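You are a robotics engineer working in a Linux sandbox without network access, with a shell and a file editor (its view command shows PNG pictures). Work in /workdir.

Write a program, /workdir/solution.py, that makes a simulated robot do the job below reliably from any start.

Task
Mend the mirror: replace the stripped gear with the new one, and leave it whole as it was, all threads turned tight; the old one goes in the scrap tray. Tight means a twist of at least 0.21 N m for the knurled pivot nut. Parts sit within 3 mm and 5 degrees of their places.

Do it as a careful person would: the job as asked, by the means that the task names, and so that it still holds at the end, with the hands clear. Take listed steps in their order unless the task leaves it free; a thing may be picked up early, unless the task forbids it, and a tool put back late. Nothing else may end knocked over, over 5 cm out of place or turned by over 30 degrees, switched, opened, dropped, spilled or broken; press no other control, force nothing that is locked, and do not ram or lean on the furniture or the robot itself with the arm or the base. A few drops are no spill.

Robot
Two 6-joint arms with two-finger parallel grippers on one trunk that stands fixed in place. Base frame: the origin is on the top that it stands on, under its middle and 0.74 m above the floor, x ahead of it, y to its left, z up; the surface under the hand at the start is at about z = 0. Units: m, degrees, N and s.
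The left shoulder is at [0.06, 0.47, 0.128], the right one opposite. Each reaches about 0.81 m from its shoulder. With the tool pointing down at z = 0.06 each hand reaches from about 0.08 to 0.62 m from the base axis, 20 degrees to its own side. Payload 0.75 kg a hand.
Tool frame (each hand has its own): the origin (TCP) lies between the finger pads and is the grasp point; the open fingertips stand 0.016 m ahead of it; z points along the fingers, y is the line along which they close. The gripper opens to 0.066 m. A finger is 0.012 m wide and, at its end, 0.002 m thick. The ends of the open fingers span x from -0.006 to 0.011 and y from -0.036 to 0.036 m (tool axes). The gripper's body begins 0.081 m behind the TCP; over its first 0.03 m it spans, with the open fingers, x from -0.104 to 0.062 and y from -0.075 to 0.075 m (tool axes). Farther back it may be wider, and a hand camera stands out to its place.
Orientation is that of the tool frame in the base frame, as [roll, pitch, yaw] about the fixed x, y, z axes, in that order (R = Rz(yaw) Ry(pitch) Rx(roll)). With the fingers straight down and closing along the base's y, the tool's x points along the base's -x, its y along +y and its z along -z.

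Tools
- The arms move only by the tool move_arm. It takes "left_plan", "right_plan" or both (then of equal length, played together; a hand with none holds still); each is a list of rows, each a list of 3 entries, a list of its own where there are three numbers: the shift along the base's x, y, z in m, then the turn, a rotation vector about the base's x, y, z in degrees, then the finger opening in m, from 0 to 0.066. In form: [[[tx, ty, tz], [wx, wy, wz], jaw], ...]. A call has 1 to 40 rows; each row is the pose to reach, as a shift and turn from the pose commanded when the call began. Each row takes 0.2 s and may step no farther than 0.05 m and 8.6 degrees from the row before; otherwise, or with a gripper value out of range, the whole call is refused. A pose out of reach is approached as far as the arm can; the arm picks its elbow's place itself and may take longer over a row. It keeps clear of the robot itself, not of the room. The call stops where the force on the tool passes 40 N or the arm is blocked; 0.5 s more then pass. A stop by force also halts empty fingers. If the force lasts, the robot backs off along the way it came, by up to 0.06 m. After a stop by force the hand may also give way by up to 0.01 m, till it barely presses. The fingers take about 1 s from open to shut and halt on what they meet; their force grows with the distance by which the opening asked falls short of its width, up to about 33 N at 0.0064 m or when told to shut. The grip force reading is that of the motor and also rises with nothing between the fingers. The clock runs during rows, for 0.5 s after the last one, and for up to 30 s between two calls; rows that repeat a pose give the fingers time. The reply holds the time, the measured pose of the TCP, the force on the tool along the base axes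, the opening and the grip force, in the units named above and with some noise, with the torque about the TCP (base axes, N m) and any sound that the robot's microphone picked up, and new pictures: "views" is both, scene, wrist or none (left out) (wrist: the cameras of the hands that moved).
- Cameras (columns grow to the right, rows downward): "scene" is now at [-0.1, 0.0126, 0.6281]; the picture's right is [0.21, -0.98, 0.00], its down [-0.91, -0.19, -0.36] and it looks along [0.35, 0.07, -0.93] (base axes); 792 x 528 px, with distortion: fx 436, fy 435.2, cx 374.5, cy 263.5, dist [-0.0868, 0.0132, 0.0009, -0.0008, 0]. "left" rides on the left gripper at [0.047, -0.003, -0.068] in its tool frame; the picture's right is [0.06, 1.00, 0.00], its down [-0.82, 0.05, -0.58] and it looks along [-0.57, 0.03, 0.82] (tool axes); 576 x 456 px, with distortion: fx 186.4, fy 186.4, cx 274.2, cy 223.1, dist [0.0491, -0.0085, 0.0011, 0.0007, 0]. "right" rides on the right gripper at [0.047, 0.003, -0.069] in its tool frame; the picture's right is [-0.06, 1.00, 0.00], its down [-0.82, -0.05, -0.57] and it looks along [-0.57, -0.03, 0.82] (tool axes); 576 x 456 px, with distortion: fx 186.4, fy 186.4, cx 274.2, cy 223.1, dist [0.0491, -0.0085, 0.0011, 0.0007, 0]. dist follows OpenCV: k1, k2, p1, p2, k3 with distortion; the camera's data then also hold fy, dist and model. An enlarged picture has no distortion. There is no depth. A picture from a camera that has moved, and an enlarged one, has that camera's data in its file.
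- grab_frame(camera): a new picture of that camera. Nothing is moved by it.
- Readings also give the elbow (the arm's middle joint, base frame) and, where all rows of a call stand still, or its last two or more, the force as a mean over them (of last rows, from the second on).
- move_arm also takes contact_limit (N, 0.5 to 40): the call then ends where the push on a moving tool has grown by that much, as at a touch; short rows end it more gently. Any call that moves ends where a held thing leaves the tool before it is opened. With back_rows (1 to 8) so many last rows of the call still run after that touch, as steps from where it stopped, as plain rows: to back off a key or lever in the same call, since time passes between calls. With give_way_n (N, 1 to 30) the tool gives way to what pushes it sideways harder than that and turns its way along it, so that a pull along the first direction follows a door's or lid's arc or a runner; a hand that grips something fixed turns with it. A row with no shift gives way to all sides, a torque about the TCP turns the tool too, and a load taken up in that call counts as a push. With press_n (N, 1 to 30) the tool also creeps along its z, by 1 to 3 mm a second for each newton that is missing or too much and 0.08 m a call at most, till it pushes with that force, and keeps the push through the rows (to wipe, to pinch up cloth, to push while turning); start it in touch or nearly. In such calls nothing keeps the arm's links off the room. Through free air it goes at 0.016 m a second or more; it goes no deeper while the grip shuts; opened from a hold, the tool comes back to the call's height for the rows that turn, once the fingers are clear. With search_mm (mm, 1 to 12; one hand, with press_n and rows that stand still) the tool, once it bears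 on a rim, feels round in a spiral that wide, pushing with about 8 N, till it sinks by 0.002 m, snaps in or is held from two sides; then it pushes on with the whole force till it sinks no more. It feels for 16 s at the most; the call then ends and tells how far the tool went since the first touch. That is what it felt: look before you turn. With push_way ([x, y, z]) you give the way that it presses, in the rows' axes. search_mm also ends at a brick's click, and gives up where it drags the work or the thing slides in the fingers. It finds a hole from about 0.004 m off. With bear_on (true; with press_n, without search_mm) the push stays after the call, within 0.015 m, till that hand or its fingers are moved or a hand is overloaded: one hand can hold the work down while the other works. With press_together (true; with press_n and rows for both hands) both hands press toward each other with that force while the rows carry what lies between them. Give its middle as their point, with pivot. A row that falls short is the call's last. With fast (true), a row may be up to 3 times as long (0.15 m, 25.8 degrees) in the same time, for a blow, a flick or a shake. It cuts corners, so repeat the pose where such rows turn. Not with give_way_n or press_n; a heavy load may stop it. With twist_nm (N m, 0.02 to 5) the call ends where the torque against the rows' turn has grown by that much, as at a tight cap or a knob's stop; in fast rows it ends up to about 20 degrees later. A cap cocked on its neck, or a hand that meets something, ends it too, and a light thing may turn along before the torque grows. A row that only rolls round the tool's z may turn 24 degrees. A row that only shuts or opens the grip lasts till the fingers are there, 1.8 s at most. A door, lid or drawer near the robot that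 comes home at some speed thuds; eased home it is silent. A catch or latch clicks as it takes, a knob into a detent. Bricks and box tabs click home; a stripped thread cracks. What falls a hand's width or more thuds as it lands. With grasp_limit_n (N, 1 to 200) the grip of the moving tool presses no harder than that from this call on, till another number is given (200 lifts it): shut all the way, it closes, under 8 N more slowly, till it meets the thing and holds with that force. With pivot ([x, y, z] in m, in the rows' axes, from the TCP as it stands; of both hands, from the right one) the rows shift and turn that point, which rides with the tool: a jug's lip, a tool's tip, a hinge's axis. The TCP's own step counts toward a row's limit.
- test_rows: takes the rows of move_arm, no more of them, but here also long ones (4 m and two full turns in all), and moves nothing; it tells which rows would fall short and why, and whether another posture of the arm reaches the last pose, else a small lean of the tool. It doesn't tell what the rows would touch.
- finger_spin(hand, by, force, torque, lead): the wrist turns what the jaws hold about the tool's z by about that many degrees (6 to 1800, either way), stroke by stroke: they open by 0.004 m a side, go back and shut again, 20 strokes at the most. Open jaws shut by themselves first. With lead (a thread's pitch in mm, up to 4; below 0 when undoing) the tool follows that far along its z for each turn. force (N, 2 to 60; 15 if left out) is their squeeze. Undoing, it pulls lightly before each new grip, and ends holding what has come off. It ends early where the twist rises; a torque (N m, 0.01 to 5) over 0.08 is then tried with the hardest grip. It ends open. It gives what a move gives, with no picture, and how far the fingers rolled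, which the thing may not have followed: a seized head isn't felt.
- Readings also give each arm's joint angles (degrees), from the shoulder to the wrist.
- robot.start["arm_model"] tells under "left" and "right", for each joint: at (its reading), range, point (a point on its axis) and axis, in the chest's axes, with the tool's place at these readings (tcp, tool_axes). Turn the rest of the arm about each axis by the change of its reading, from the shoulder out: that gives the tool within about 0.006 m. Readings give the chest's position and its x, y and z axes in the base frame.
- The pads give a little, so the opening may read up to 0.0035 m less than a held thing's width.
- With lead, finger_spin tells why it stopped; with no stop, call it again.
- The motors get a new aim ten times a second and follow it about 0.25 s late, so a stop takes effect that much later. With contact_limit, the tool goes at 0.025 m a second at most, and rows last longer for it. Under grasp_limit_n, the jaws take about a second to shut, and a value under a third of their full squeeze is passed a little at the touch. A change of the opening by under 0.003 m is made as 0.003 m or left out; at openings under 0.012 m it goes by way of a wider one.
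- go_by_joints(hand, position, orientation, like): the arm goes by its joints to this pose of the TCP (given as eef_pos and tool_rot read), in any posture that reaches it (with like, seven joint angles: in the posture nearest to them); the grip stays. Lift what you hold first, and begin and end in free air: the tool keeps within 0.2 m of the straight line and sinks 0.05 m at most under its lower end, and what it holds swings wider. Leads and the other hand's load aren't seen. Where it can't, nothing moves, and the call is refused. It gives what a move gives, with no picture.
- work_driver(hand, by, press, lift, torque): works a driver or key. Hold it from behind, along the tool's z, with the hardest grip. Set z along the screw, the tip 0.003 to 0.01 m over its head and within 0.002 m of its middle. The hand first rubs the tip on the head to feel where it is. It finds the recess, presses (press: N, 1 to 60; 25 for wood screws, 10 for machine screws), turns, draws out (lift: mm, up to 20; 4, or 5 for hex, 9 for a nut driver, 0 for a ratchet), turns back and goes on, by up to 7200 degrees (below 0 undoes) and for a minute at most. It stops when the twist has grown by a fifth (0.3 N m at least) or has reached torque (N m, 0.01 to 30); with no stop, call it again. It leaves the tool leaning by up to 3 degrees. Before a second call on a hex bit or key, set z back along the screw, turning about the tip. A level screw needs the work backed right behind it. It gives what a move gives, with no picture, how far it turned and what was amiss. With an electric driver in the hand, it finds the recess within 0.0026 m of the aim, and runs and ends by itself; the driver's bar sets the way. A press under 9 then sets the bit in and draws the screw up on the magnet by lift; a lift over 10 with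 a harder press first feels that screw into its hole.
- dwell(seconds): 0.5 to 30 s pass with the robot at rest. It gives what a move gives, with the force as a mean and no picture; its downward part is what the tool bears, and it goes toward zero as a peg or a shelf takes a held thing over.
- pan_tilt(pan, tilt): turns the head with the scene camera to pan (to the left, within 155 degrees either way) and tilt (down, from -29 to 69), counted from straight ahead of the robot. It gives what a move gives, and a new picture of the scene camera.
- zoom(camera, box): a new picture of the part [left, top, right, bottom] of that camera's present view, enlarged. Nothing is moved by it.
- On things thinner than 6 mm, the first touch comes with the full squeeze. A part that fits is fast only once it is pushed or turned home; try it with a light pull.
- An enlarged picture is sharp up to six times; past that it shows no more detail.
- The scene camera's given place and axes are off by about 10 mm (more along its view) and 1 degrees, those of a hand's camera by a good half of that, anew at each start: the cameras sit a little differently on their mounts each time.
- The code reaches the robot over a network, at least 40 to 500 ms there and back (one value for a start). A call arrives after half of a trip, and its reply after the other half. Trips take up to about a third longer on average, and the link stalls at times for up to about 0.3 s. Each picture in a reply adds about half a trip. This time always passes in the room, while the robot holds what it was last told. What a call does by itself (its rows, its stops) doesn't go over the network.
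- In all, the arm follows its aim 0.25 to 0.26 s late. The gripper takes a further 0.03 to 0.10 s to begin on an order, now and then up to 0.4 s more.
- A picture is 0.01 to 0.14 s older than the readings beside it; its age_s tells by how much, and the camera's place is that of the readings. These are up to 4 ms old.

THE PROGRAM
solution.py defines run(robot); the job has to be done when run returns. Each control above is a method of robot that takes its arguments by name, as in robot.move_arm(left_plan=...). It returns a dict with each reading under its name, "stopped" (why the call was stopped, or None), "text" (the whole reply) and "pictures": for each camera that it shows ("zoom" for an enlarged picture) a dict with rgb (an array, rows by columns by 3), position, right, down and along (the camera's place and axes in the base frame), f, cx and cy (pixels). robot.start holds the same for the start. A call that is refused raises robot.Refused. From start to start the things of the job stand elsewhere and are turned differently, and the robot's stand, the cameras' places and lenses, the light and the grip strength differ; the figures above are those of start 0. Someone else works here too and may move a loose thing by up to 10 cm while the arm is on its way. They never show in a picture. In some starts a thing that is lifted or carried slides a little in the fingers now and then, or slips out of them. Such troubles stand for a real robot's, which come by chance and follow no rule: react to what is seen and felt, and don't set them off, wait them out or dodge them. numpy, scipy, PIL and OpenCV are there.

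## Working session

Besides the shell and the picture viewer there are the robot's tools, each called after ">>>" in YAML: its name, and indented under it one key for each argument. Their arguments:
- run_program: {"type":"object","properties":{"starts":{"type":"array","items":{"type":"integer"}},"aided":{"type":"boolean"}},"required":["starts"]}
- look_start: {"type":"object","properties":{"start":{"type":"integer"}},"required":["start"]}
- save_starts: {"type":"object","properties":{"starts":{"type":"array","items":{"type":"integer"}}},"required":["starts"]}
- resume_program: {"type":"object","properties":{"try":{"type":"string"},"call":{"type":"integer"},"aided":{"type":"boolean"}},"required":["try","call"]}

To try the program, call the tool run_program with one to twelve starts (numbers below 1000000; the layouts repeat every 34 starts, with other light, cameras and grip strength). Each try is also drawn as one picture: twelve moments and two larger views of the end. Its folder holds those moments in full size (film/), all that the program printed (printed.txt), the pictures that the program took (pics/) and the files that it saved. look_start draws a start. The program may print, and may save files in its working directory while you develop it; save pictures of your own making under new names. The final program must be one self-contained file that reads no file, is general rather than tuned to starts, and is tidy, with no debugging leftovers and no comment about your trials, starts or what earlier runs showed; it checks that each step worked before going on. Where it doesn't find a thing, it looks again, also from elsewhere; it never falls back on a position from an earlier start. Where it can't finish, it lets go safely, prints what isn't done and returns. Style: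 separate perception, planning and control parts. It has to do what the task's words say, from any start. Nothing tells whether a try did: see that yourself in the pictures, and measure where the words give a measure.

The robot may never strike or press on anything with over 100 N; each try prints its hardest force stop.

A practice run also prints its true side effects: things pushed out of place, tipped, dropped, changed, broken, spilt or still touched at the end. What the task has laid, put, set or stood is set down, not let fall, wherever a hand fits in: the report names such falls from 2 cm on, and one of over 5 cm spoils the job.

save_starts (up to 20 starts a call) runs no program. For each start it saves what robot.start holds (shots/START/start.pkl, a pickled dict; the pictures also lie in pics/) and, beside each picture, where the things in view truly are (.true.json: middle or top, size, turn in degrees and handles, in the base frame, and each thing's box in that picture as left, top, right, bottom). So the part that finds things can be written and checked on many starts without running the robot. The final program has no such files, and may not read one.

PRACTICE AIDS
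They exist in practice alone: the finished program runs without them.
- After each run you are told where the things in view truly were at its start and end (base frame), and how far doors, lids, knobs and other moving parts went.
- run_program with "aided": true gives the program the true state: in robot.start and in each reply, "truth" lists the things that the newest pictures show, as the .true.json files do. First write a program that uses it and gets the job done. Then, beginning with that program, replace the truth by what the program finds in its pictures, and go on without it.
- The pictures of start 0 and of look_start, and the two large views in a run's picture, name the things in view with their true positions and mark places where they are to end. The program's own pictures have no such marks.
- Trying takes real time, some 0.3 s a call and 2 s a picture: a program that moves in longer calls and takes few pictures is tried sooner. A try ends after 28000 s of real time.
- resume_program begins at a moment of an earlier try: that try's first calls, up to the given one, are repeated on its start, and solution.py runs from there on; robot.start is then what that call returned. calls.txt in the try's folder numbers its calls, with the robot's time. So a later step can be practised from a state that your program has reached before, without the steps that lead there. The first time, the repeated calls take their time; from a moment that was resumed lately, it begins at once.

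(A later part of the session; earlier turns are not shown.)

```bash
cd /workdir && cat src/e1_arm.py src/e2_hand.py
```

```text
# ======================================================================================
# Control
# ======================================================================================

class Link:
    """The robot's controls, with the newest readings and the sounds that came back from them."""

    def __init__(self, robot):
        self.robot = robot
        self.readings = dict(robot.start)
        self.sounds = ""

    def call(self, control, **arguments):
        try:
            reply = getattr(self.robot, control)(**arguments)
        except self.robot.Refused as refusal:
            raise Trouble(f"{control} was refused: {refusal}") from refusal
        self.readings.update(reply)
        self.sounds += str(reply.get("heard") or "")
        return reply


class Arm:
    """One arm with its gripper and camera. Poses and joint angles here are the true ones.

    The motors read each joint off by an offset, which pictures of the mirror reveal. Each
    joint also rests off its aim by a sag, and trails it by its friction while it moves.
    """

    FRICTION = np.array([0.15, 0.60, 0.38, 0.16, 0.18, 0.13]) * DEG
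    STILL = np.array([0.03, 0.05, 0.04, 0.06, 0.05, 0.15]) * DEG
    MOST_ROWS = 40

    def __init__(self, link, name):
        self.link, self.name = link, name
        self.chain = Kinematics(1 if name == "left" else -1)
        self.aim, self.anchored = self.read_pose, False
        self.jaw = WIDE_OPEN
        self.offsets = np.zeros(6)
        self.sag = np.zeros(6)
        self.lens = Shot(link.call("grab_frame", camera=name)["pictures"][name])
        self.given_mount = inverse(self.read_pose) @ self.lens.frame
        self.mount = self.given_mount

    # ---- Readings

    def reading(self, what):
        return np.array(self.link.readings[f"{self.name}_{what}"], float)

    @property
    def read_pose(self):
        axes = Rotation.from_euler("xyz", self.reading("tool_rot"), degrees=True).as_matrix()
        return pose(self.reading("eef_pos"), axes)

    @property
    def joints(self):
        return self.chain.joints(self.read_pose) + self.offsets

    @property
    def pose(self):
        return self.chain.tool(self.joints)

    @property
    def gap(self):
        return float(self.reading("finger_gap"))

    @property
    def push(self):
        """The upward force on the tool; the joints' friction adds a few newtons to it."""
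        return float(self.reading("contact_force")[2])

    @property
    def twist(self):
        """The torque on the tool about the vertical; it is above zero against tightening a nut."""
        return float(self.reading("ft_torque")[2])

    # ---- Pictures

    def look(self, points=None):
        """A shot from the hand's camera: the whole view, or enlarged around some points."""
        if points is None:
            picture = self.link.call("grab_frame", camera=self.name)["pictures"][self.name]
        else:
            self.lens.frame = self.pose @ self.mount
            picture = self.link.call("zoom", camera=self.name, box=zoom_box(self.lens, points))["pictures"]["zoom"]
        shot = Shot(picture, self.pose @ self.mount)
        mask_fingers(shot, self.pose, self.gap)
        return shot

    def see_fingers(self):
        """Where the fingers truly are in the supposed tool frame, from shots at two openings."""
        shots, gaps = [], []
        for gap in (0.028, WIDE_OPEN):
            self.set_jaw(gap)
            shot = self.look(place(self.pose, grid([-0.022, 0.016], [-0.04, 0.04], [-0.005, TIP_AHEAD])))
            shot.frame, shot.free[:] = self.given_mount, True
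            shots.append(shot)
            gaps.append(self.gap)
        return find_fingers(shots, gaps)

    def calibrate_camera(self):
        """Find how the camera sits on the hand; where the fingers show badly, try another background."""
        fits = [self.see_fingers()]
        for angle in np.array([45, -90, 135]) * DEG:
            if fits[-1].support > 0.85:
                break
            self.roll_by(angle)
            fits.append(self.see_fingers())
        best = max(fits, key=lambda fit: fit.support)
        note("fingers", self.name, [round(f.support, 2) for f in fits])
        if best.support < 0.6:
            raise Trouble(f"the {self.name} camera does not show the fingers")
        self.mount = inverse(best.frame) @ self.given_mount

    # ---- Motion

    def plan_for(self, aims):
        """The rows that lead through aims given as read poses."""
        steps = [difference(aim, self.aim) for aim in aims]
        return {f"{self.name}_plan": [[step[3:].tolist(), (step[:3] / DEG).tolist(), self.jaw] for step in steps]}

    def send(self, aims, **options):
        """Play aims given as read poses; returns why the robot stopped, if it did."""
        for first in range(0, len(aims), self.MOST_ROWS):
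            batch = aims[first:first + self.MOST_ROWS]
            reply = self.link.call("move_arm", **self.plan_for(batch), **options)
            stopped = reply["stopped"] or reply.get(f"{self.name} hand out of reach, approached as far as the arm can")
            self.aim = self.read_pose if stopped else batch[-1]
            if stopped:
                self.anchored = False
                return stopped
        return None

    def can_follow(self, path):
        """Ask the robot whether it would follow a path of joint angles to its end."""
        aims = [self.aim_for(path[index]) for index in np.linspace(0, len(path) - 1, self.MOST_ROWS).astype(int)]
        return f"{self.name} hand would fall short" not in self.link.call("test_rows", **self.plan_for(aims))

    def aim_for(self, joints, moving=0):
        reach = np.hypot(*(self.chain.links(joints)[1] - self.chain.shoulder)[:2])
        weight = np.array([0, -2.1 * reach, -0.45, 0, 0, 0]) * DEG
        return self.chain.tool(joints - self.offsets + weight + self.sag + moving * self.FRICTION)

    def anchor(self):
        """Command the present pose outright, since rows count from a command that is not read back."""
        aim = self.aim_for(self.joints)
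        angles = Rotation.from_matrix(aim[:3, :3]).as_euler("xyz", degrees=True)
        with suppress(Trouble):
            self.link.call("go_by_joints", hand=self.name, position=aim[:3, 3].tolist(),
                           orientation=angles.tolist(), like=self.reading("joint angles").tolist())
            self.aim, self.anchored = aim, True

    def follow(self, path, pace=0.035, free=True, **options):
        """Move along a path of joint angles, at most pace metres a row.

        In free air, what the joints then miss corrects their sag. Against something it is the push.
        """
        rows = paced(self.chain, path, pace)
        aims, moving, turned_at = [], np.zeros(6), rows[0].copy()
        for joints in rows[1:]:
            gone = abs(joints - turned_at) > self.STILL
            moving = np.where(gone, np.sign(joints - turned_at), moving)
            turned_at = np.where(gone, joints, turned_at)
            aims.append(self.aim_for(joints, moving))
        if free:
            aims += [aims[-1], self.aim_for(rows[-1])]
        stopped = self.send(aims, **options)
        if free and not stopped:
            self.sag += np.clip(0.5 * (rows[-1] - self.joints) * abs(moving), -0.3 * DEG, 0.3 * DEG)
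        return stopped

    def line_to(self, goal, pace=0.02, **options):
        return self.follow(straight_path(self.chain, self.pose, goal), pace, **options)

    def settle(self, goal, within=0.0006, tries=5):
        """Correct the pose until it is this near the goal sideways, and nearly so in height."""
        for _ in range(tries):
            miss = difference(goal, self.pose)
            if length(miss[3:5]) < within and abs(miss[5]) < 2 * within and length(miss[:3]) < 12 * within:
                return True
            if self.line_to(goal):
                break
        return False

    def roll_by(self, angle):
        """Turn about the tool's own axis, clockwise as seen from the wrist."""
        shares = np.linspace(0, 1, 2 + int(abs(angle) / (22 * DEG)))[1:]
        self.send([self.aim @ upright([0, 0, 0], share * angle) for share in shares])

    def roll_to(self, roll):
        """Turn about the tool's own axis to this angle of the last joint."""
        self.roll_by(roll - self.offsets[5] - self.chain.joints(self.aim)[5])

    def set_jaw(self, opening, **options):
        self.jaw = float(np.clip(opening, 0.0, WIDE_OPEN))
        return self.send([self.aim], **options)


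class Hand(Arm):
    """An arm at work on the bench. grip is the pose of its load in the tool's frame."""

    FULL_GRIP = 200
    TOUCH, FIRM = 9.0, 16.0

    def __init__(self, link, name, bench):
        super().__init__(link, name)
        self.bench, self.partner = bench, None
        self.load, self.grip = None, None
        self.resting, self.calibrated = False, False

    @property
    def shape(self):
        return hand_points(self.jaw) if self.load is None else loaded_shape(self.load, self.grip, self.gap)

    @property
    def hulls(self):
        """Sets of points that enclose the arm's links, the hand and its load."""
        elbow, wrist, tool = self.chain.links(self.joints)
        spine = [self.chain.shoulder, elbow, wrist, place(tool, [0, 0, -0.12])]
        return [rounded(ends, 0.06) for ends in zip(spine, spine[1:])] + [rounded(place(tool, self.shape), 0.012)]

    # ---- Moving

    def send(self, aims, **options):
        stopped = super().send(aims, **options)
        if self.load is not None and (not self.spans(self.load, self.grip) or "left the tool" in (stopped or "")):
            part = self.load
            self.bench.lose(part)
            self.bench.last_seen[part] = self.let_go()
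            raise Trouble(f"the {part.name} slipped from the fingers")
        return stopped

    def travel(self, goal, to_rest=False):
        """Go to a pose by a clear way, once the other arm is out of the way."""
        if not to_rest:
            self.partner.rest()
        if not self.anchored:
            self.anchor()
        self.resting = False
        stopped = self.follow(route(self.chain, self.pose, goal, self.shape, self.bench.obstacles()))
        if stopped:
            raise Trouble(f"the {self.name} arm was stopped: {stopped}")
        self.resting = to_rest

    def first_in_reach(self, choices, least_room):
        """The first of these tool poses that has room, and that the robot will go to beside its own body."""
        for choice in [choice for choice in choices if choice.room > least_room][:15]:
            above = lifted(self.chain, choice.tool, choice.tool[2, 3] + 0.09)
            descent = straight_path(self.chain, above, raised(choice.tool, -0.004))
            with suppress(Trouble):
                way = route(self.chain, self.pose, above, self.shape, self.bench.obstacles())
                if clearances(self.chain, descent, self.shape, ROBOT_BODY).min() >= AMPLE_ROOM:
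                    return choice.tool
                self.partner.rest()
                if self.can_follow(np.vstack([way, descent])):
                    return choice.tool
        return None

    def go_to_view(self, position, heading):
        self.jaw = WIDE_OPEN
        self.travel(plan_view(self.chain, position, heading, self.shape, self.bench.obstacles()))

    def rest(self):
        if not self.resting:
            self.travel(hanging(self.chain.shoulder + [0.2, 0.0, 0.14], np.pi), to_rest=True)

    def rise(self, height, pace=0.012):
        self.line_to(lifted(self.chain, self.pose, self.pose[2, 3] + height), pace)

    def lower_to(self, goal):
        """Aim down at a pose; returns how far above it the tool stays."""
        self.line_to(goal, 0.006, free=False)
        return self.pose[2, 3] - goal[2, 3]

    def feel_down(self, goal, hardness=TOUCH):
        """Go down toward a pose in short steps until something bears the tool; returns the height left.

        Bearing shows as a rise of the push, and of the height by which the soft arm trails its aim.
        """
        left, strains = self.pose[2, 3] - goal[2, 3], [6.0]
        for aim in np.linspace(left, 0.0, 2 + int(max(0.0, left) / 0.0026))[1:]:
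            lag = self.lower_to(raised(goal, aim))
            strain = self.push + 1500 * lag
            note("feel", round(1e3 * aim, 1), round(1e3 * lag, 1), self.push, quiet=True)
            if strain > np.median(strains) + hardness:
                break
            strains.append(strain)
        return self.pose[2, 3] - goal[2, 3]

    def relax(self):
        """Stop pushing."""
        self.send([self.aim_for(self.joints)])

    def steady_twist(self, readings=4):
        twists = []
        for _ in range(readings):
            self.link.call("dwell", seconds=0.5)
            twists.append(self.twist)
        return float(np.mean(twists))

    # ---- Holding

    def spans(self, part, grip):
        return -0.0055 < self.gap - (COVER_WALL if part.is_pinched(grip) else 2 * part.radius) < 0.0012

    def close_on(self, part, frame, force=FULL_GRIP):
        """Shut the fingers on a part that stands at this pose."""
        self.set_jaw(0.0, grasp_limit_n=force)
        grip = inverse(self.pose) @ frame
        if not self.spans(part, grip):
            self.set_jaw(part.opening)
            raise Trouble(f"the fingers missed the {part.name}")
        if not part.is_pinched(grip):
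            grip[1, 3] -= place(grip, part.middle)[1]
        self.load, self.grip = part, grip

    def let_go(self, opening=None):
        """Open the fingers; returns the pose at which the load stays."""
        part, frame = self.load, self.pose @ self.grip
        self.load = None
        self.set_jaw(opening or part.opening)
        return frame

    # ---- Seeing

    def look(self, points=None, past_load=False):
        shot = super().look(points)
        if past_load and self.load is not None:
            shot.mask_out(place(self.pose @ self.grip, self.load.points))
        return shot

    def see(self, frame, half_width, height):
        """An enlarged shot of the space over a pose."""
        return self.look(place(frame, space_over(half_width, height)), past_load=True)

    def see_load(self):
        """Measure how the load sits in the fingers; returns whether it could be made out."""
        part = self.load
        shot = self.look(place(self.pose @ self.grip, 1.2 * part.points)).within(self.pose)
        fit = fit_held(shot, part, self.grip)
        note("load", part.name, fit, self.grip)
        if fit.support > 0.5:
            self.grip = fit.frame
        return fit.support > 0.5

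    def level_by(self, seen, known, doubt):
        """Work out the joints' offsets from a thing as just seen, whose pose is known but for some doubt."""
        read, in_tool = self.joints - self.offsets, inverse(self.pose) @ seen

        def misses(offsets):
            frame = self.chain.tool(read + offsets) @ in_tool
            return np.r_[difference(frame, known) / doubt, offsets / (1.2 * DEG)]

        self.offsets = least_squares(misses, self.offsets).x
        note("offsets", np.degrees(self.offsets).round(1).tolist())
        return self.pose @ in_tool
```

```bash
cd /workdir && cat src/f1_lookout.py src/f2_porter.py
```

```text
# ======================================================================================
# The job
# ======================================================================================

class Lookout:
    """Keeps what is known of the bench up to date, with the head's camera and the hands' cameras."""

    TILT = 69
    # How far, in turn and shift, a hand's view of the mirror may differ from what was known of it.
    FROM_OVERVIEW = np.array([0.1 * DEG, 0.1 * DEG, 1.2 * DEG, 0.01, 0.01, 0.0005])
    FROM_OTHER_HAND = np.array([0.4 * DEG, 0.4 * DEG, 0.8 * DEG, 0.002, 0.002, 0.002])

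    def __init__(self, link, bench, hands):
        self.link, self.bench, self.hands = link, bench, hands
        self.head_shift = np.zeros(3)

    def head_shot(self, picture):
        return Shot(picture, shifted(Shot.given_frame(picture), self.head_shift))

    def overview(self, pan=0, tilt=TILT):
        shot = self.head_shot(self.link.call("pan_tilt", pan=pan, tilt=tilt)["pictures"]["scene"])
        for hand in self.hands:
            shot.mask_out(*hand.hulls)
        return shot

    def survey(self):
        """Find the mirror and what stands round it. The mirror's height corrects that of the head's camera."""
        bench = self.bench
        for pan, tilt in ((0, self.TILT), (30, 62), (-30, 62), (0, 50)):
            shot = self.overview(pan, tilt)
            mirror = spot_mirror(shot, bench.mounted)
            if mirror is not None:
                bench.mirror, self.head_shift = levelled(mirror), -mirror[2, 3] * UP
                shot.frame = shifted(shot.frame, self.head_shift)
                board = spot_board(shot, bench.mirror)
                bench.clutter = [] if board is None else [solid.moved(board) for solid in BOARD]
                self.look_round(shot)
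                return
        raise Trouble("the mirror is not to be seen")

    def look_round(self, shot=None):
        """See afresh where the table is bare and where the tray stands."""
        bench, shot = self.bench, shot or self.overview()
        self.note_tray(shot)
        table = spot_bare_table(shot, bench.obstacles())
        bench.table = np.where(table == 0, bench.table, table)

    def note_tray(self, shot):
        tray = spot_tray(shot, self.bench.mirror)
        if tray is not None:
            self.bench.tray = tray
        return tray is not None

    def calibrate(self, hand, at_post):
        """Learn from a view of the mirror how the arm's readings are off."""
        bench, known = self.bench, levelled(self.bench.mirror)
        if hand.calibrated:
            return
        position = place(known, 0.28 * UP) if at_post else plan_side_view(hand.chain, known)
        outward = -known[:3, 0] if at_post else position - known[:3, 3]
        hand.go_to_view(position, np.arctan2(outward[1], outward[0]))
        shot = hand.look(place(known, grid([-0.135, 0.12], [-0.08, 0.08], [0.0, 0.11])))
        fit = find_mirror(shot, known, bench.mounted, 0.03)
        note("find mirror", hand.name, fit, known)
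        if fit.support < 0.5:
            raise Trouble(f"the {hand.name} camera does not find the mirror")
        seen = hand.level_by(fit.frame, known, self.FROM_OVERVIEW if at_post else self.FROM_OTHER_HAND)
        if at_post:
            bench.mirror = seen
            self.sight_post(hand)
            bench.mirror = hand.level_by(bench.mirror, known, self.FROM_OVERVIEW)
            shift = (bench.mirror - known)[:3, 3] * [1, 1, 0]
            self.head_shift += shift
            bench.clutter = [solid.moved(pose(shift)) for solid in bench.clutter]
        hand.calibrated = True

    def view_drive(self, hand, covered):
        """Go over the drive; returns a shot of it and the plate."""
        mirror = self.bench.mirror
        hand.travel(mirror @ hanging([0.016, 0, 0.21] if covered else [0, 0, 0.18], np.pi))
        return hand.look(place(mirror, grid([-0.10, 0.10], [-0.065, 0.065], [0.01, 0.09])), past_load=True)

    def sight_post(self, hand):
        """Go over the post and refine the mirror's pose from there; returns the shots, the closest last."""
        bench = self.bench
        shots = [self.view_drive(hand, COVER in bench.mounted)]
        if COVER not in bench.mounted:
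            shots.append(hand.see(raised(bench.mirror, 0.07), 0.028, 0.075))
        fit = fit_mirror(shots, bench.mirror, bench.mounted)
        note("sight post", "", fit, bench.mirror)
        if fit.support < 0.4:
            raise Trouble("the hand's camera has lost the mirror")
        bench.mirror = fit.frame
        return shots

    def search_mirror(self, hand, part):
        """Look for a fallen part on the drive and on the plate; returns whether it is there."""
        bench, hand.jaw = self.bench, part.opening
        if part is COVER:
            frame = find_loose_cover(self.view_drive(hand, covered=True), bench.mirror)
        else:
            shots = self.sight_post(hand)
            if COVER not in bench.mounted and height_on_post(shots[-1], bench.mirror, part):
                bench.mounted.append(part)
                return True
            frame = find_on_plate(shots[0], bench.mirror, part)
        if frame is not None:
            bench.lying[part] = frame
        return frame is not None

    def view_from_hand(self, hand, place_, heading, height):
        hand.go_to_view(np.r_[place_[:2], height], heading)
        return hand.look(), hand.look

    def view_from_head(self):
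        shot = self.overview()
        self.look_round(shot)
        return shot, lambda points: self.head_shot(
            self.link.call("zoom", camera="scene", box=zoom_box(shot, points))["pictures"]["zoom"])

    def views(self, last_seen):
        """Wide shots of the table, each with the means to enlarge a part of it."""
        hands = sorted((hand for hand in self.hands if hand.load is None), key=lambda hand: hand.resting)
        if last_seen is not None and hands:
            self.calibrate(hands[0], at_post=False)
            yield self.view_from_hand(hands[0], last_seen[:3, 3], heading_of(hands[0].pose), 0.26)
        yield self.view_from_head()
        for hand in hands:
            self.calibrate(hand, at_post=False)
            side = np.sign(hand.chain.shoulder[1])
            for x, y, heading in ((0.30, 0.08, 90), (0.30, 0.30, 90), (0.03, 0.24, 180), (0.20, 0.20, 0)):
                yield self.view_from_hand(hand, np.array([x, side * y, 0]), side * heading * DEG, 0.30)

    def search_table(self, part):
        """Look for a part where it was last seen, and then all over the table; returns whether it is there."""
        bench, last_seen = self.bench, self.bench.last_seen.get(part)
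        below = [] if last_seen is None else [place(last_seen, part.middle)]
        for shot, enlarge in self.views(last_seen):
            for spot in map(bench.spot_under, spot_likely_places(shot, part, bench.obstacles())[:5] + below):
                close = enlarge(spot + space_over(part.body.half[0] + 0.03, part.height))
                frame = recognise(close, part, spot, 0.025)
                if frame is not None:
                    bench.lying[part] = bench.standing(part, frame)
                    return True
            below = []
        return False

    def view_end_of_cover(self, hand):
        """Look at a cover that lies on its side from beyond one end, to see which end is the open one."""
        cover = self.bench.lying[COVER]
        middle = place(cover, COVER.middle)
        outward = cover[:3, 2] * np.sign(cover[:3, 2] @ (hand.chain.shoulder + [0.2, 0, 0] - middle) + 1e-9)
        hand.go_to_view(middle + 0.1 * outward + 0.15 * UP, np.arctan2(outward[1], outward[0]))
        if is_reversed(hand.see(cover, COVER.body.half[0] + 0.02, COVER.height), cover):
            self.bench.lying[COVER] = cover @ COVER.flip



class Porter:
    """Moves parts about on the table."""

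    def __init__(self, bench, lookout):
        self.bench, self.lookout = bench, lookout

    def set_down(self, hand, tool):
        """Stand the load where it is at this pose of the tool, and draw the hand away."""
        part = hand.load
        hand.line_to(raised(tool, 0.022))
        hand.settle(raised(tool, 0.012), 0.002, 1)
        height = hand.feel_down(raised(tool, -0.024)) - 0.024
        note("rest", part.name, height)
        if not -0.018 < height < 0.010:
            raise Trouble(f"the {part.name} found no flat place to stand on")
        hand.relax()
        self.bench.lying[part] = self.bench.standing(part, hand.let_go(part.parting))
        hand.rise(part.height + 0.015)

    def park(self, hand, taker=None, leans=UPRIGHT_ONLY, or_anywhere=False):
        """Stand the load on bare table, where this hand or another can take it again."""
        self.lookout.look_round()
        plan = partial(plan_parking, self.bench, hand.chain, hand.load, hand.grip)
        choice = plan(taker and taker.chain, leans)
        if choice.room < GOOD_ROOM and or_anywhere:
            choice = plan()
        elif choice.room < GOOD_ROOM and hand.load is OLD_GEAR and taker and COVER in self.bench.mounted:
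            on_cover = plan_handover_on_cover(self.bench, hand.chain, hand.load, hand.grip, taker.chain)
            choice = max(choice, on_cover, key=lambda option: option.room)
        if choice.room < LEAST_ROOM:
            raise Trouble(f"there is no room on the table for the {hand.load.name}")
        tool = choice.tool
        frame = tool @ hand.grip
        hand.travel(raised(tool, 0.04))
        hand.see_load()
        self.set_down(hand, frame @ inverse(hand.grip))

    def choose_grasp(self, part, *ways):
        """The first of these ways, each a hand and its leans, that gives a good grasp of a part, and the tool's pose."""
        bench = self.bench
        for least_room in (FAIR_ROOM, LEAST_ROOM, 0.001):
            for way in ways:
                hand, leans = way
                hand.jaw = part.opening
                grasps = plan_grasps(hand.chain, part, bench.lying[part], bench.obstacles(part), leans)
                tool = hand.first_in_reach(grasps, least_room)
                if tool is not None:
                    return way, tool
        bench.lose(part)
        raise Trouble(f"no hand can get at the {part.name}")

    def aim_at(self, hand, part, tool, within):
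        """Look at a part that the hand is on its way to; returns the tool's pose for it as it lies now."""
        bench, known = self.bench, self.bench.lying[part]
        fit = find_part(hand.see(known, part.body.half[0] + within, part.height), part, known, within)
        note("find", part.name, fit, known)
        if fit.support < 0.58 * part.likeness:
            bench.lose(part)
            raise Trouble(f"the {part.name} is not where it was")
        bench.lying[part], change = fit.frame, difference(fit.frame, known)
        if is_upright(known) and part is not COVER:
            tool = shifted(tool, change[3:])
        elif length(change[:3]) < 30 * DEG:
            tool = fit.frame @ inverse(known) @ tool
        else:
            raise Trouble(f"the {part.name} lies another way round")
        if clearances(hand.chain, [hand.chain.joints(tool)], hand.shape, bench.obstacles(part))[0] < 0.001:
            raise Trouble(f"the hand has no room at the {part.name}")
        return tool

    def pick_up(self, hand, part, tool):
        """Take a part from where it lies, looking at it twice on the way down to a pose of the tool."""
        bench, back = self.bench, run_up(part, self.bench.lying[part], tool)
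        self.lookout.calibrate(hand, at_post=False)
        hand.jaw = part.opening
        hand.travel(lifted(hand.chain, tool @ back, tool[2, 3] + 0.09))
        for within in (0.025, 0.008):
            tool = self.aim_at(hand, part, tool, within)
            bottom, top = part.heights(bench.lying[part])
            hand.line_to(raised(tool @ back, top + TIP_AHEAD + 0.012 - (tool @ back)[2, 3]))
        if back[2, 3]:
            hand.line_to(tool @ back, 0.008)
        hand.line_to(tool, 0.008)
        hand.settle(tool, 0.0008, 2)
        frame = bench.lying[part]
        bench.lose(part)
        hand.close_on(part, frame if part is COVER or frame[:3, 2] @ tool[:3, 2] < 0 else frame @ part.flip)
        hand.rise(POST_TOP + 0.02 - bottom if bench.over_drive(frame) and bottom < POST_TOP else 0.025)
        hand.see_load()

    def take(self, hand, part, leans):
        """Pick a part up in the way wanted, or else in any way; returns the hand that has it, and whether as wanted."""
        wanted = (hand, leans)
        way, tool = self.choose_grasp(part, wanted, (hand, ANY_LEAN), (hand.partner, ANY_LEAN))
        self.pick_up(way[0], part, tool)
        return way[0], way is wanted

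    def fetch(self, hand, part, leans=UPRIGHT_ONLY):
        """Get a part into this hand. Where it cannot be taken as it lies, things are first moved or turned over."""
        bench = self.bench
        if hand.partner.load is not None:
            self.park(hand.partner, hand, leans)
        blocker = find_blocker(bench, hand.chain, part)
        if blocker is not None:
            self.park(self.take(hand, blocker, ANY_LEAN)[0], hand)
        if part is COVER and plumb_axis(bench.lying[part])[0] != 2:
            self.lookout.view_end_of_cover(hand)
        for _ in range(5):
            frame = bench.lying[part]
            carrier, as_wanted = self.take(hand, part, leans)
            if as_wanted:
                return
            if is_upright(frame):
                bench.shunned.append(frame[:3, 3])
            self.park(carrier, hand, leans)
        raise Trouble(f"the {part.name} cannot be got into the {hand.name} hand")

    def tool_over_tray(self, hand):
        tool = hand.first_in_reach(plan_scrapping(self.bench, hand.chain, hand.load, hand.grip), 0.001)
        if tool is None:
            raise Trouble("there is no room for the hand over the tray")
        return tool

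    def lay_in_tray(self, hand):
        """Lay the load in the tray, which is looked at again from right above, and see that it lies there."""
        bench, part = self.bench, hand.load
        self.lookout.look_round()
        for _ in range(4):
            if bench.tray is None:
                break
            expected, tool = bench.tray, self.tool_over_tray(hand)
            hand.travel(lifted(hand.chain, tool, 0.12))
            if not self.lookout.note_tray(hand.look(past_load=True)):
                bench.tray = None
                hand.rest()
                self.lookout.look_round()
            elif length((bench.tray - expected)[:3, 3]) < 0.025:
                hand.see_load()
                tool = self.tool_over_tray(hand)
                hand.travel(raised(tool, 0.05))
                self.set_down(hand, tool)
                return self.check_in_tray(hand, part)
        raise Trouble("the scrap tray is not to be found")

    def check_in_tray(self, hand, part):
        bench = self.bench
        hand.rise(0.07)
        self.lookout.note_tray(hand.look())
        bench.lose(part)
        guess = bench.last_seen[part]
        fit = find_part(hand.see(guess, part.radius + 0.025, part.height), part, guess, 0.025)
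        note("in tray", fit, guess)
        if fit.support < 0.58 * part.likeness or not bench.in_tray(fit.frame):
            raise Trouble(f"the {part.name} is not to be seen in the tray")
```

```bash
cd /workdir && cat src/f3_fitter.py src/g_repair.py
```

```text
class Fitter:
    """Works at the post with one hand."""

    PITCH = 0.00175
    NUT_FREE = 0.127
    NUT_OPENING = 0.042
    LIGHT_GRIP = 18
    AIMED_TWIST, LEAST_TWIST = 0.30, 0.235
    HOPS = [np.zeros(3)] + [about_z(angle) @ [0.002, 0, 0] for angle in np.array([0, 180, 60, 240, 120, 300]) * DEG]

    def __init__(self, hand, bench, lookout):
        self.hand, self.bench, self.lookout = hand, bench, lookout

    def frame_at(self, part, height):
        """A part's pose at a height on the post."""
        return self.bench.mirror @ raised(part.mounted, height - part.seat)

    @property
    def load_height(self):
        return (inverse(self.bench.mirror) @ self.hand.pose @ self.hand.grip)[2, 3]

    def sight(self, part):
        """Look down on the post with open fingers; returns the height at which the part shows on it, or None."""
        self.hand.jaw = part.opening
        return height_on_post(self.lookout.sight_post(self.hand)[-1], self.bench.mirror, part)

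    # ---- Taking parts off

    def take_off(self, part):
        hand, bench = self.hand, self.bench
        height = self.sight(part) or part.seat
        frame = self.frame_at(part, height)
        tool = frame @ tool_on(part, np.pi)
        hand.line_to(raised(tool, part.height - part.grip_height + 0.006), 0.015)
        hand.line_to(tool, 0.01)
        hand.settle(tool, 0.0008, 2)
        try:
            hand.close_on(part, frame)
        except Trouble:
            bench.lose(part)
            raise
        if part is NUT:
            self.unscrew(height, may_be_loose=NUT in bench.last_seen or height > NUT.seat)
        hand.rise(POST_TOP + 0.014 - self.load_height, 0.008)
        if self.load_height < POST_TOP:
            raise Trouble(f"the {part.name} sticks on the post")
        bench.mounted.remove(part)
        hand.see_load()

    def regrip_nut(self, roll, height, force):
        """Let go of the nut, turn the hand to a roll angle, and take the nut again."""
        hand, frame = self.hand, self.frame_at(NUT, height)
        if hand.load is not None:
            hand.let_go(self.NUT_OPENING)
        hand.roll_to(roll)
        hand.settle(frame @ tool_on(NUT, heading_of(inverse(frame) @ hand.pose)), 0.0008, 2)
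        hand.close_on(NUT, frame, force)

    def nut_comes_up(self):
        """Whether the held nut follows a light pull."""
        hand, start = self.hand, self.hand.pose
        hand.line_to(raised(start, 0.006), 0.003, free=False)
        risen = hand.pose[2, 3] - start[2, 3]
        note("pull", risen, hand.push)
        if risen < 0.0035:
            hand.relax()
        return risen >= 0.0035

    def unscrew(self, height, may_be_loose):
        """Turn the held nut back, stroke by stroke, until it can be lifted."""
        hand = self.hand
        if may_be_loose and self.nut_comes_up():
            return
        low, high = plan_strokes(hand.chain, hand.pose, self.bench.obstacles(NUT))
        for _ in range(int(12 * 2 * np.pi / (high - low))):
            self.regrip_nut(high, height, hand.FULL_GRIP)
            hand.roll_to(low)
            if hand.twist > -0.22:
                height = min(self.NUT_FREE, height + (high - low) / (2 * np.pi) * self.PITCH)
            hand.grip = inverse(hand.pose) @ self.frame_at(NUT, height)
            note("stroke", height, hand.twist, quiet=True)
            if (may_be_loose or height > self.NUT_FREE - 0.002) and self.nut_comes_up():
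                return
        raise Trouble("the nut does not come off")

    # ---- Putting parts on

    def tool_for(self, height):
        """The tool's pose that has its load on the post at a height."""
        part, held = self.hand.load, inverse(self.hand.grip)
        heading = 0.0 if part is COVER else np.pi - heading_of(held)
        return self.frame_at(part, height) @ upright([0, 0, 0], heading) @ held

    def holds_squarely(self):
        """Whether the load sits in the fingers well enough to be put on."""
        part, held = self.hand.load, inverse(self.hand.grip)
        miss = difference(held, tool_on(part, heading_of(held)))
        slack = 1.0 if part is NUT else 2.0
        note("square", miss)
        return length(miss[3:5]) < 0.002 * slack and -0.0025 < miss[5] < 0.003 * slack and tilt_of(held) < 4 * DEG * slack

    def bring_over_post(self):
        hand = self.hand
        if self.holds_squarely():
            hand.travel(self.tool_for(POST_TOP + 0.014))
            hand.see_load()
        if not self.holds_squarely():
            raise Trouble(f"the {hand.load.name} sits askew in the fingers")

    def feed_down(self, start, end):
        """Lower the load over the post to a height, trying to the sides where it is held up."""
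        hand, height = self.hand, start
        for hop in self.HOPS:
            above = shifted(self.tool_for(height), hop)
            hand.line_to(above, 0.012)
            hand.settle(above, 0.0005, 4)
            hand.feel_down(shifted(self.tool_for(end - 0.010), hop), hand.FIRM)
            note("fed", round(1e3 * (self.load_height - end), 1), hand.push, difference(hand.pose, self.tool_for(self.load_height)))
            if self.load_height < end + 0.0035:
                return
            height = self.load_height + 0.004
        raise Trouble(f"the {hand.load.name} does not go down the post")

    def put_on(self, part):
        hand, heard = self.hand, len(self.hand.link.sounds)
        if part is NUT:
            self.feed_down(POST_TOP + 0.004, self.NUT_FREE)
            self.screw_on()
        else:
            self.feed_down(0.078 if part is COVER else POST_TOP + 0.004, part.seat)
            hand.relax()
            self.bench.mounted.append(part)
        hand.let_go()
        self.withdraw(part)
        if self.sight(part) != part.seat:
            raise Trouble(f"the {part.name} is not down on its seat")
        if part is COVER and "snap" not in hand.link.sounds[heard:]:
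            self.press_cover()

    def withdraw(self, part):
        """Draw the open fingers up along the post, clear of a part on it."""
        hand = self.hand
        clear = self.frame_at(part, max(POST_TOP, part.seat + part.height) + 0.012)
        hand.line_to(clear @ tool_on(NUT, heading_of(inverse(clear) @ hand.pose)), 0.015)

    def screw_on(self):
        """Start the nut under a light push, run it down with a light grip, and tighten it.

        On the seated nut the light grip slips: the twist rises, or the hand strays from the post.
        """
        hand = self.hand
        low, high = plan_strokes(hand.chain, hand.pose, self.bench.obstacles())
        hand.roll_to(high)
        self.bench.mounted.append(NUT)
        height, idle = self.NUT_FREE, [0.04] * 3
        hand.relax()
        while height > NUT.seat - 3 * self.PITCH:
            self.regrip_nut(low, max(height, NUT.seat), self.LIGHT_GRIP)
            centred = hand.pose
            steps = 1 if height > NUT.seat + 2 * self.PITCH else int(np.ceil((high - low) / (44 * DEG)))
            for _ in range(steps):
                hand.roll_by((high - low) / steps)
                height -= (high - low) / steps / (2 * np.pi) * self.PITCH
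                note("run", height, hand.twist, length((hand.pose - centred)[:2, 3]))
                if hand.twist > np.median(idle) + 0.09 or length((hand.pose - centred)[:2, 3]) > 0.003:
                    if self.tighten(low, max(height, NUT.seat), np.median(idle)):
                        return
                    break
                idle.append(hand.twist)
        raise Trouble("the nut does not get tight")

    def tighten(self, roll, height, idle):
        """Turn the nut on in small steps with the full grip; returns whether it took the twist that makes it tight."""
        hand, peak, held = self.hand, 0.0, 0.0
        self.regrip_nut(roll, height, hand.FULL_GRIP)
        for step in range(16):
            hand.roll_by(2 * DEG)
            peak = max(peak, hand.twist - idle)
            if hand.twist - idle > self.LEAST_TWIST:
                held = max(held, hand.steady_twist() - idle)
            note("tighten", hand.twist - idle, held, float(idle))
            if held > self.AIMED_TWIST or (step > 2 and peak < 0.1):
                break
        return held > self.LEAST_TWIST

    def press_cover(self):
        """Press on the cover with the fingertips until it snaps home."""
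        hand, heard = self.hand, len(self.hand.link.sounds)
        hand.jaw = 0.016
        for along in (0.004, 0.028, -0.020):
            top = self.frame_at(COVER, COVER.seat) @ hanging([along, 0, COVER.height + TIP_AHEAD], np.pi)
            hand.line_to(raised(top, 0.008))
            for depth in np.arange(0.0, 0.024, 0.002):
                hand.lower_to(raised(top, -depth))
                if "snap" in hand.link.sounds[heard:] or hand.push > 32:
                    break
            note("pressed", float(depth), hand.push)
            hand.line_to(raised(top, 0.008), 0.006)
            if "snap" in hand.link.sounds[heard:] and self.sight(COVER) == COVER.seat:
                return
        raise Trouble("the cover does not snap home")


class Repair:
    """The steps of the repair. Each picks up from wherever a failed attempt has left things."""

    ATTEMPTS = 8

    def __init__(self, robot):
        self.link, self.bench = Link(robot), Bench()
        self.hands = [Hand(self.link, name, self.bench) for name in ("left", "right")]
        self.hands[0].partner, self.hands[1].partner = self.hands[::-1]
        self.lookout = Lookout(self.link, self.bench, self.hands)
        self.porter = Porter(self.bench, self.lookout)
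        self.fitter = None

    def steps(self):
        yield "look over the bench", self.get_ready
        for part in (COVER, NUT, SPRING, RING, OLD_GEAR):
            yield f"take off the {part.name}", partial(self.remove, part)
        for part in (NEW_GEAR, RING, SPRING, NUT, COVER):
            yield f"put on the {part.name}", partial(self.install, part)
        yield "lay the stripped gear in the scrap tray", self.scrap
        yield "clear the hands", self.stand_clear

    def get_ready(self):
        if self.fitter is None:
            for hand in self.hands:
                hand.calibrate_camera()
            self.lookout.survey()
            hand = min(self.hands, key=lambda hand: place(inverse(self.bench.mirror), hand.chain.shoulder)[0])
            self.fitter = Fitter(hand, self.bench, self.lookout)
        self.lookout.calibrate(self.fitter.hand, at_post=True)
        if not self.lookout.search_table(NEW_GEAR):
            raise Trouble("the new gear is not to be found")

    def locate(self, part):
        """Make sure that a part's whereabouts are known; one that fell may have come down on the mirror."""
        bench = self.bench
        if part in bench.mounted or part in bench.lying or any(hand.load is part for hand in self.hands):
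            return
        searches = [partial(self.lookout.search_mirror, self.fitter.hand), self.lookout.search_table]
        off_post = (bench.last_seen[part] - bench.mirror)[:3, 3]
        if length(off_post[:2]) > 0.06 + 0.6 * off_post[2]:
            searches.reverse()
        if not any(search(part) for search in searches):
            raise Trouble(f"the {part.name} is not to be found")

    def remove(self, part):
        hand, bench = self.fitter.hand, self.bench
        self.locate(part)
        if part in bench.mounted:
            self.fitter.take_off(part)
        elif part in bench.lying and bench.over_drive(bench.lying[part]):
            self.porter.fetch(hand, part, ANY_LEAN)
        if hand.load is part:
            self.porter.park(hand, self.scrapper if part is OLD_GEAR else None, ANY_LEAN, or_anywhere=True)

    @property
    def scrapper(self):
        """The hand on the tray's side."""
        if self.bench.tray is None:
            return self.fitter.hand.partner
        return min(self.hands, key=lambda hand: length(hand.chain.shoulder - self.bench.tray[:3, 3]))

    def scrap(self):
        hand = self.scrapper
        self.locate(OLD_GEAR)
        if OLD_GEAR in self.bench.lying and self.bench.in_tray(self.bench.lying[OLD_GEAR]):
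            return
        if hand.load is None:
            self.porter.fetch(hand, OLD_GEAR, ANY_LEAN)
        self.porter.lay_in_tray(hand)

    def install(self, part):
        hand, bench = self.fitter.hand, self.bench
        if hand.load is not None and not (hand.load is part and self.fitter.holds_squarely()):
            self.porter.park(hand, hand)
        for other in (COVER, part):
            self.locate(other)
        if part in bench.mounted:
            self.fitter.take_off(part)
        if hand.load is None:
            self.porter.fetch(hand, part)
        self.fitter.bring_over_post()
        self.fitter.put_on(part)

    def stand_clear(self):
        for hand in self.hands:
            hand.rest()

    def back_off(self):
        """Draw the hands straight up from whatever they were at; a part that is on the post stays there."""
        for hand in self.hands:
            if not hand.resting:
                hand.anchor()
                if hand.load in self.bench.mounted:
                    hand.let_go()
                over_post = length((hand.pose - self.bench.mirror)[:2, 3]) < 0.05
                hand.rise(max(0.0, (0.22 if over_post else 0.12) - hand.pose[2, 3]))

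    def attempt(self, step):
        for attempts_left in reversed(range(self.ATTEMPTS)):
            try:
                if attempts_left < self.ATTEMPTS - 1 and self.bench.mirror is not None:
                    self.back_off()
                return step()
            except Trouble as trouble:
                note("TROUBLE", trouble)
                if not attempts_left:
                    raise

    def give_up(self):
        """Set down what the hands hold, and take them out of the way."""
        if self.bench.mirror is None:
            return
        with suppress(Trouble):
            self.back_off()
        for hand in self.hands:
            with suppress(Trouble):
                if hand.load is not None:
                    self.porter.park(hand)
                hand.rest()

    def carry_out(self):
        steps = list(self.steps())
        for index, (name, step) in enumerate(steps):
            mark(self, name, index)
            try:
                self.attempt(step)
            except Trouble as trouble:
                self.give_up()
                print(f"Stopped: {trouble}. Not done: {'; '.join(name for name, _ in steps[index:])}.")
                return
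        print("The mirror is mended, and the stripped gear lies in the scrap tray.")


def run(robot):
    Repair(robot).carry_out()
```

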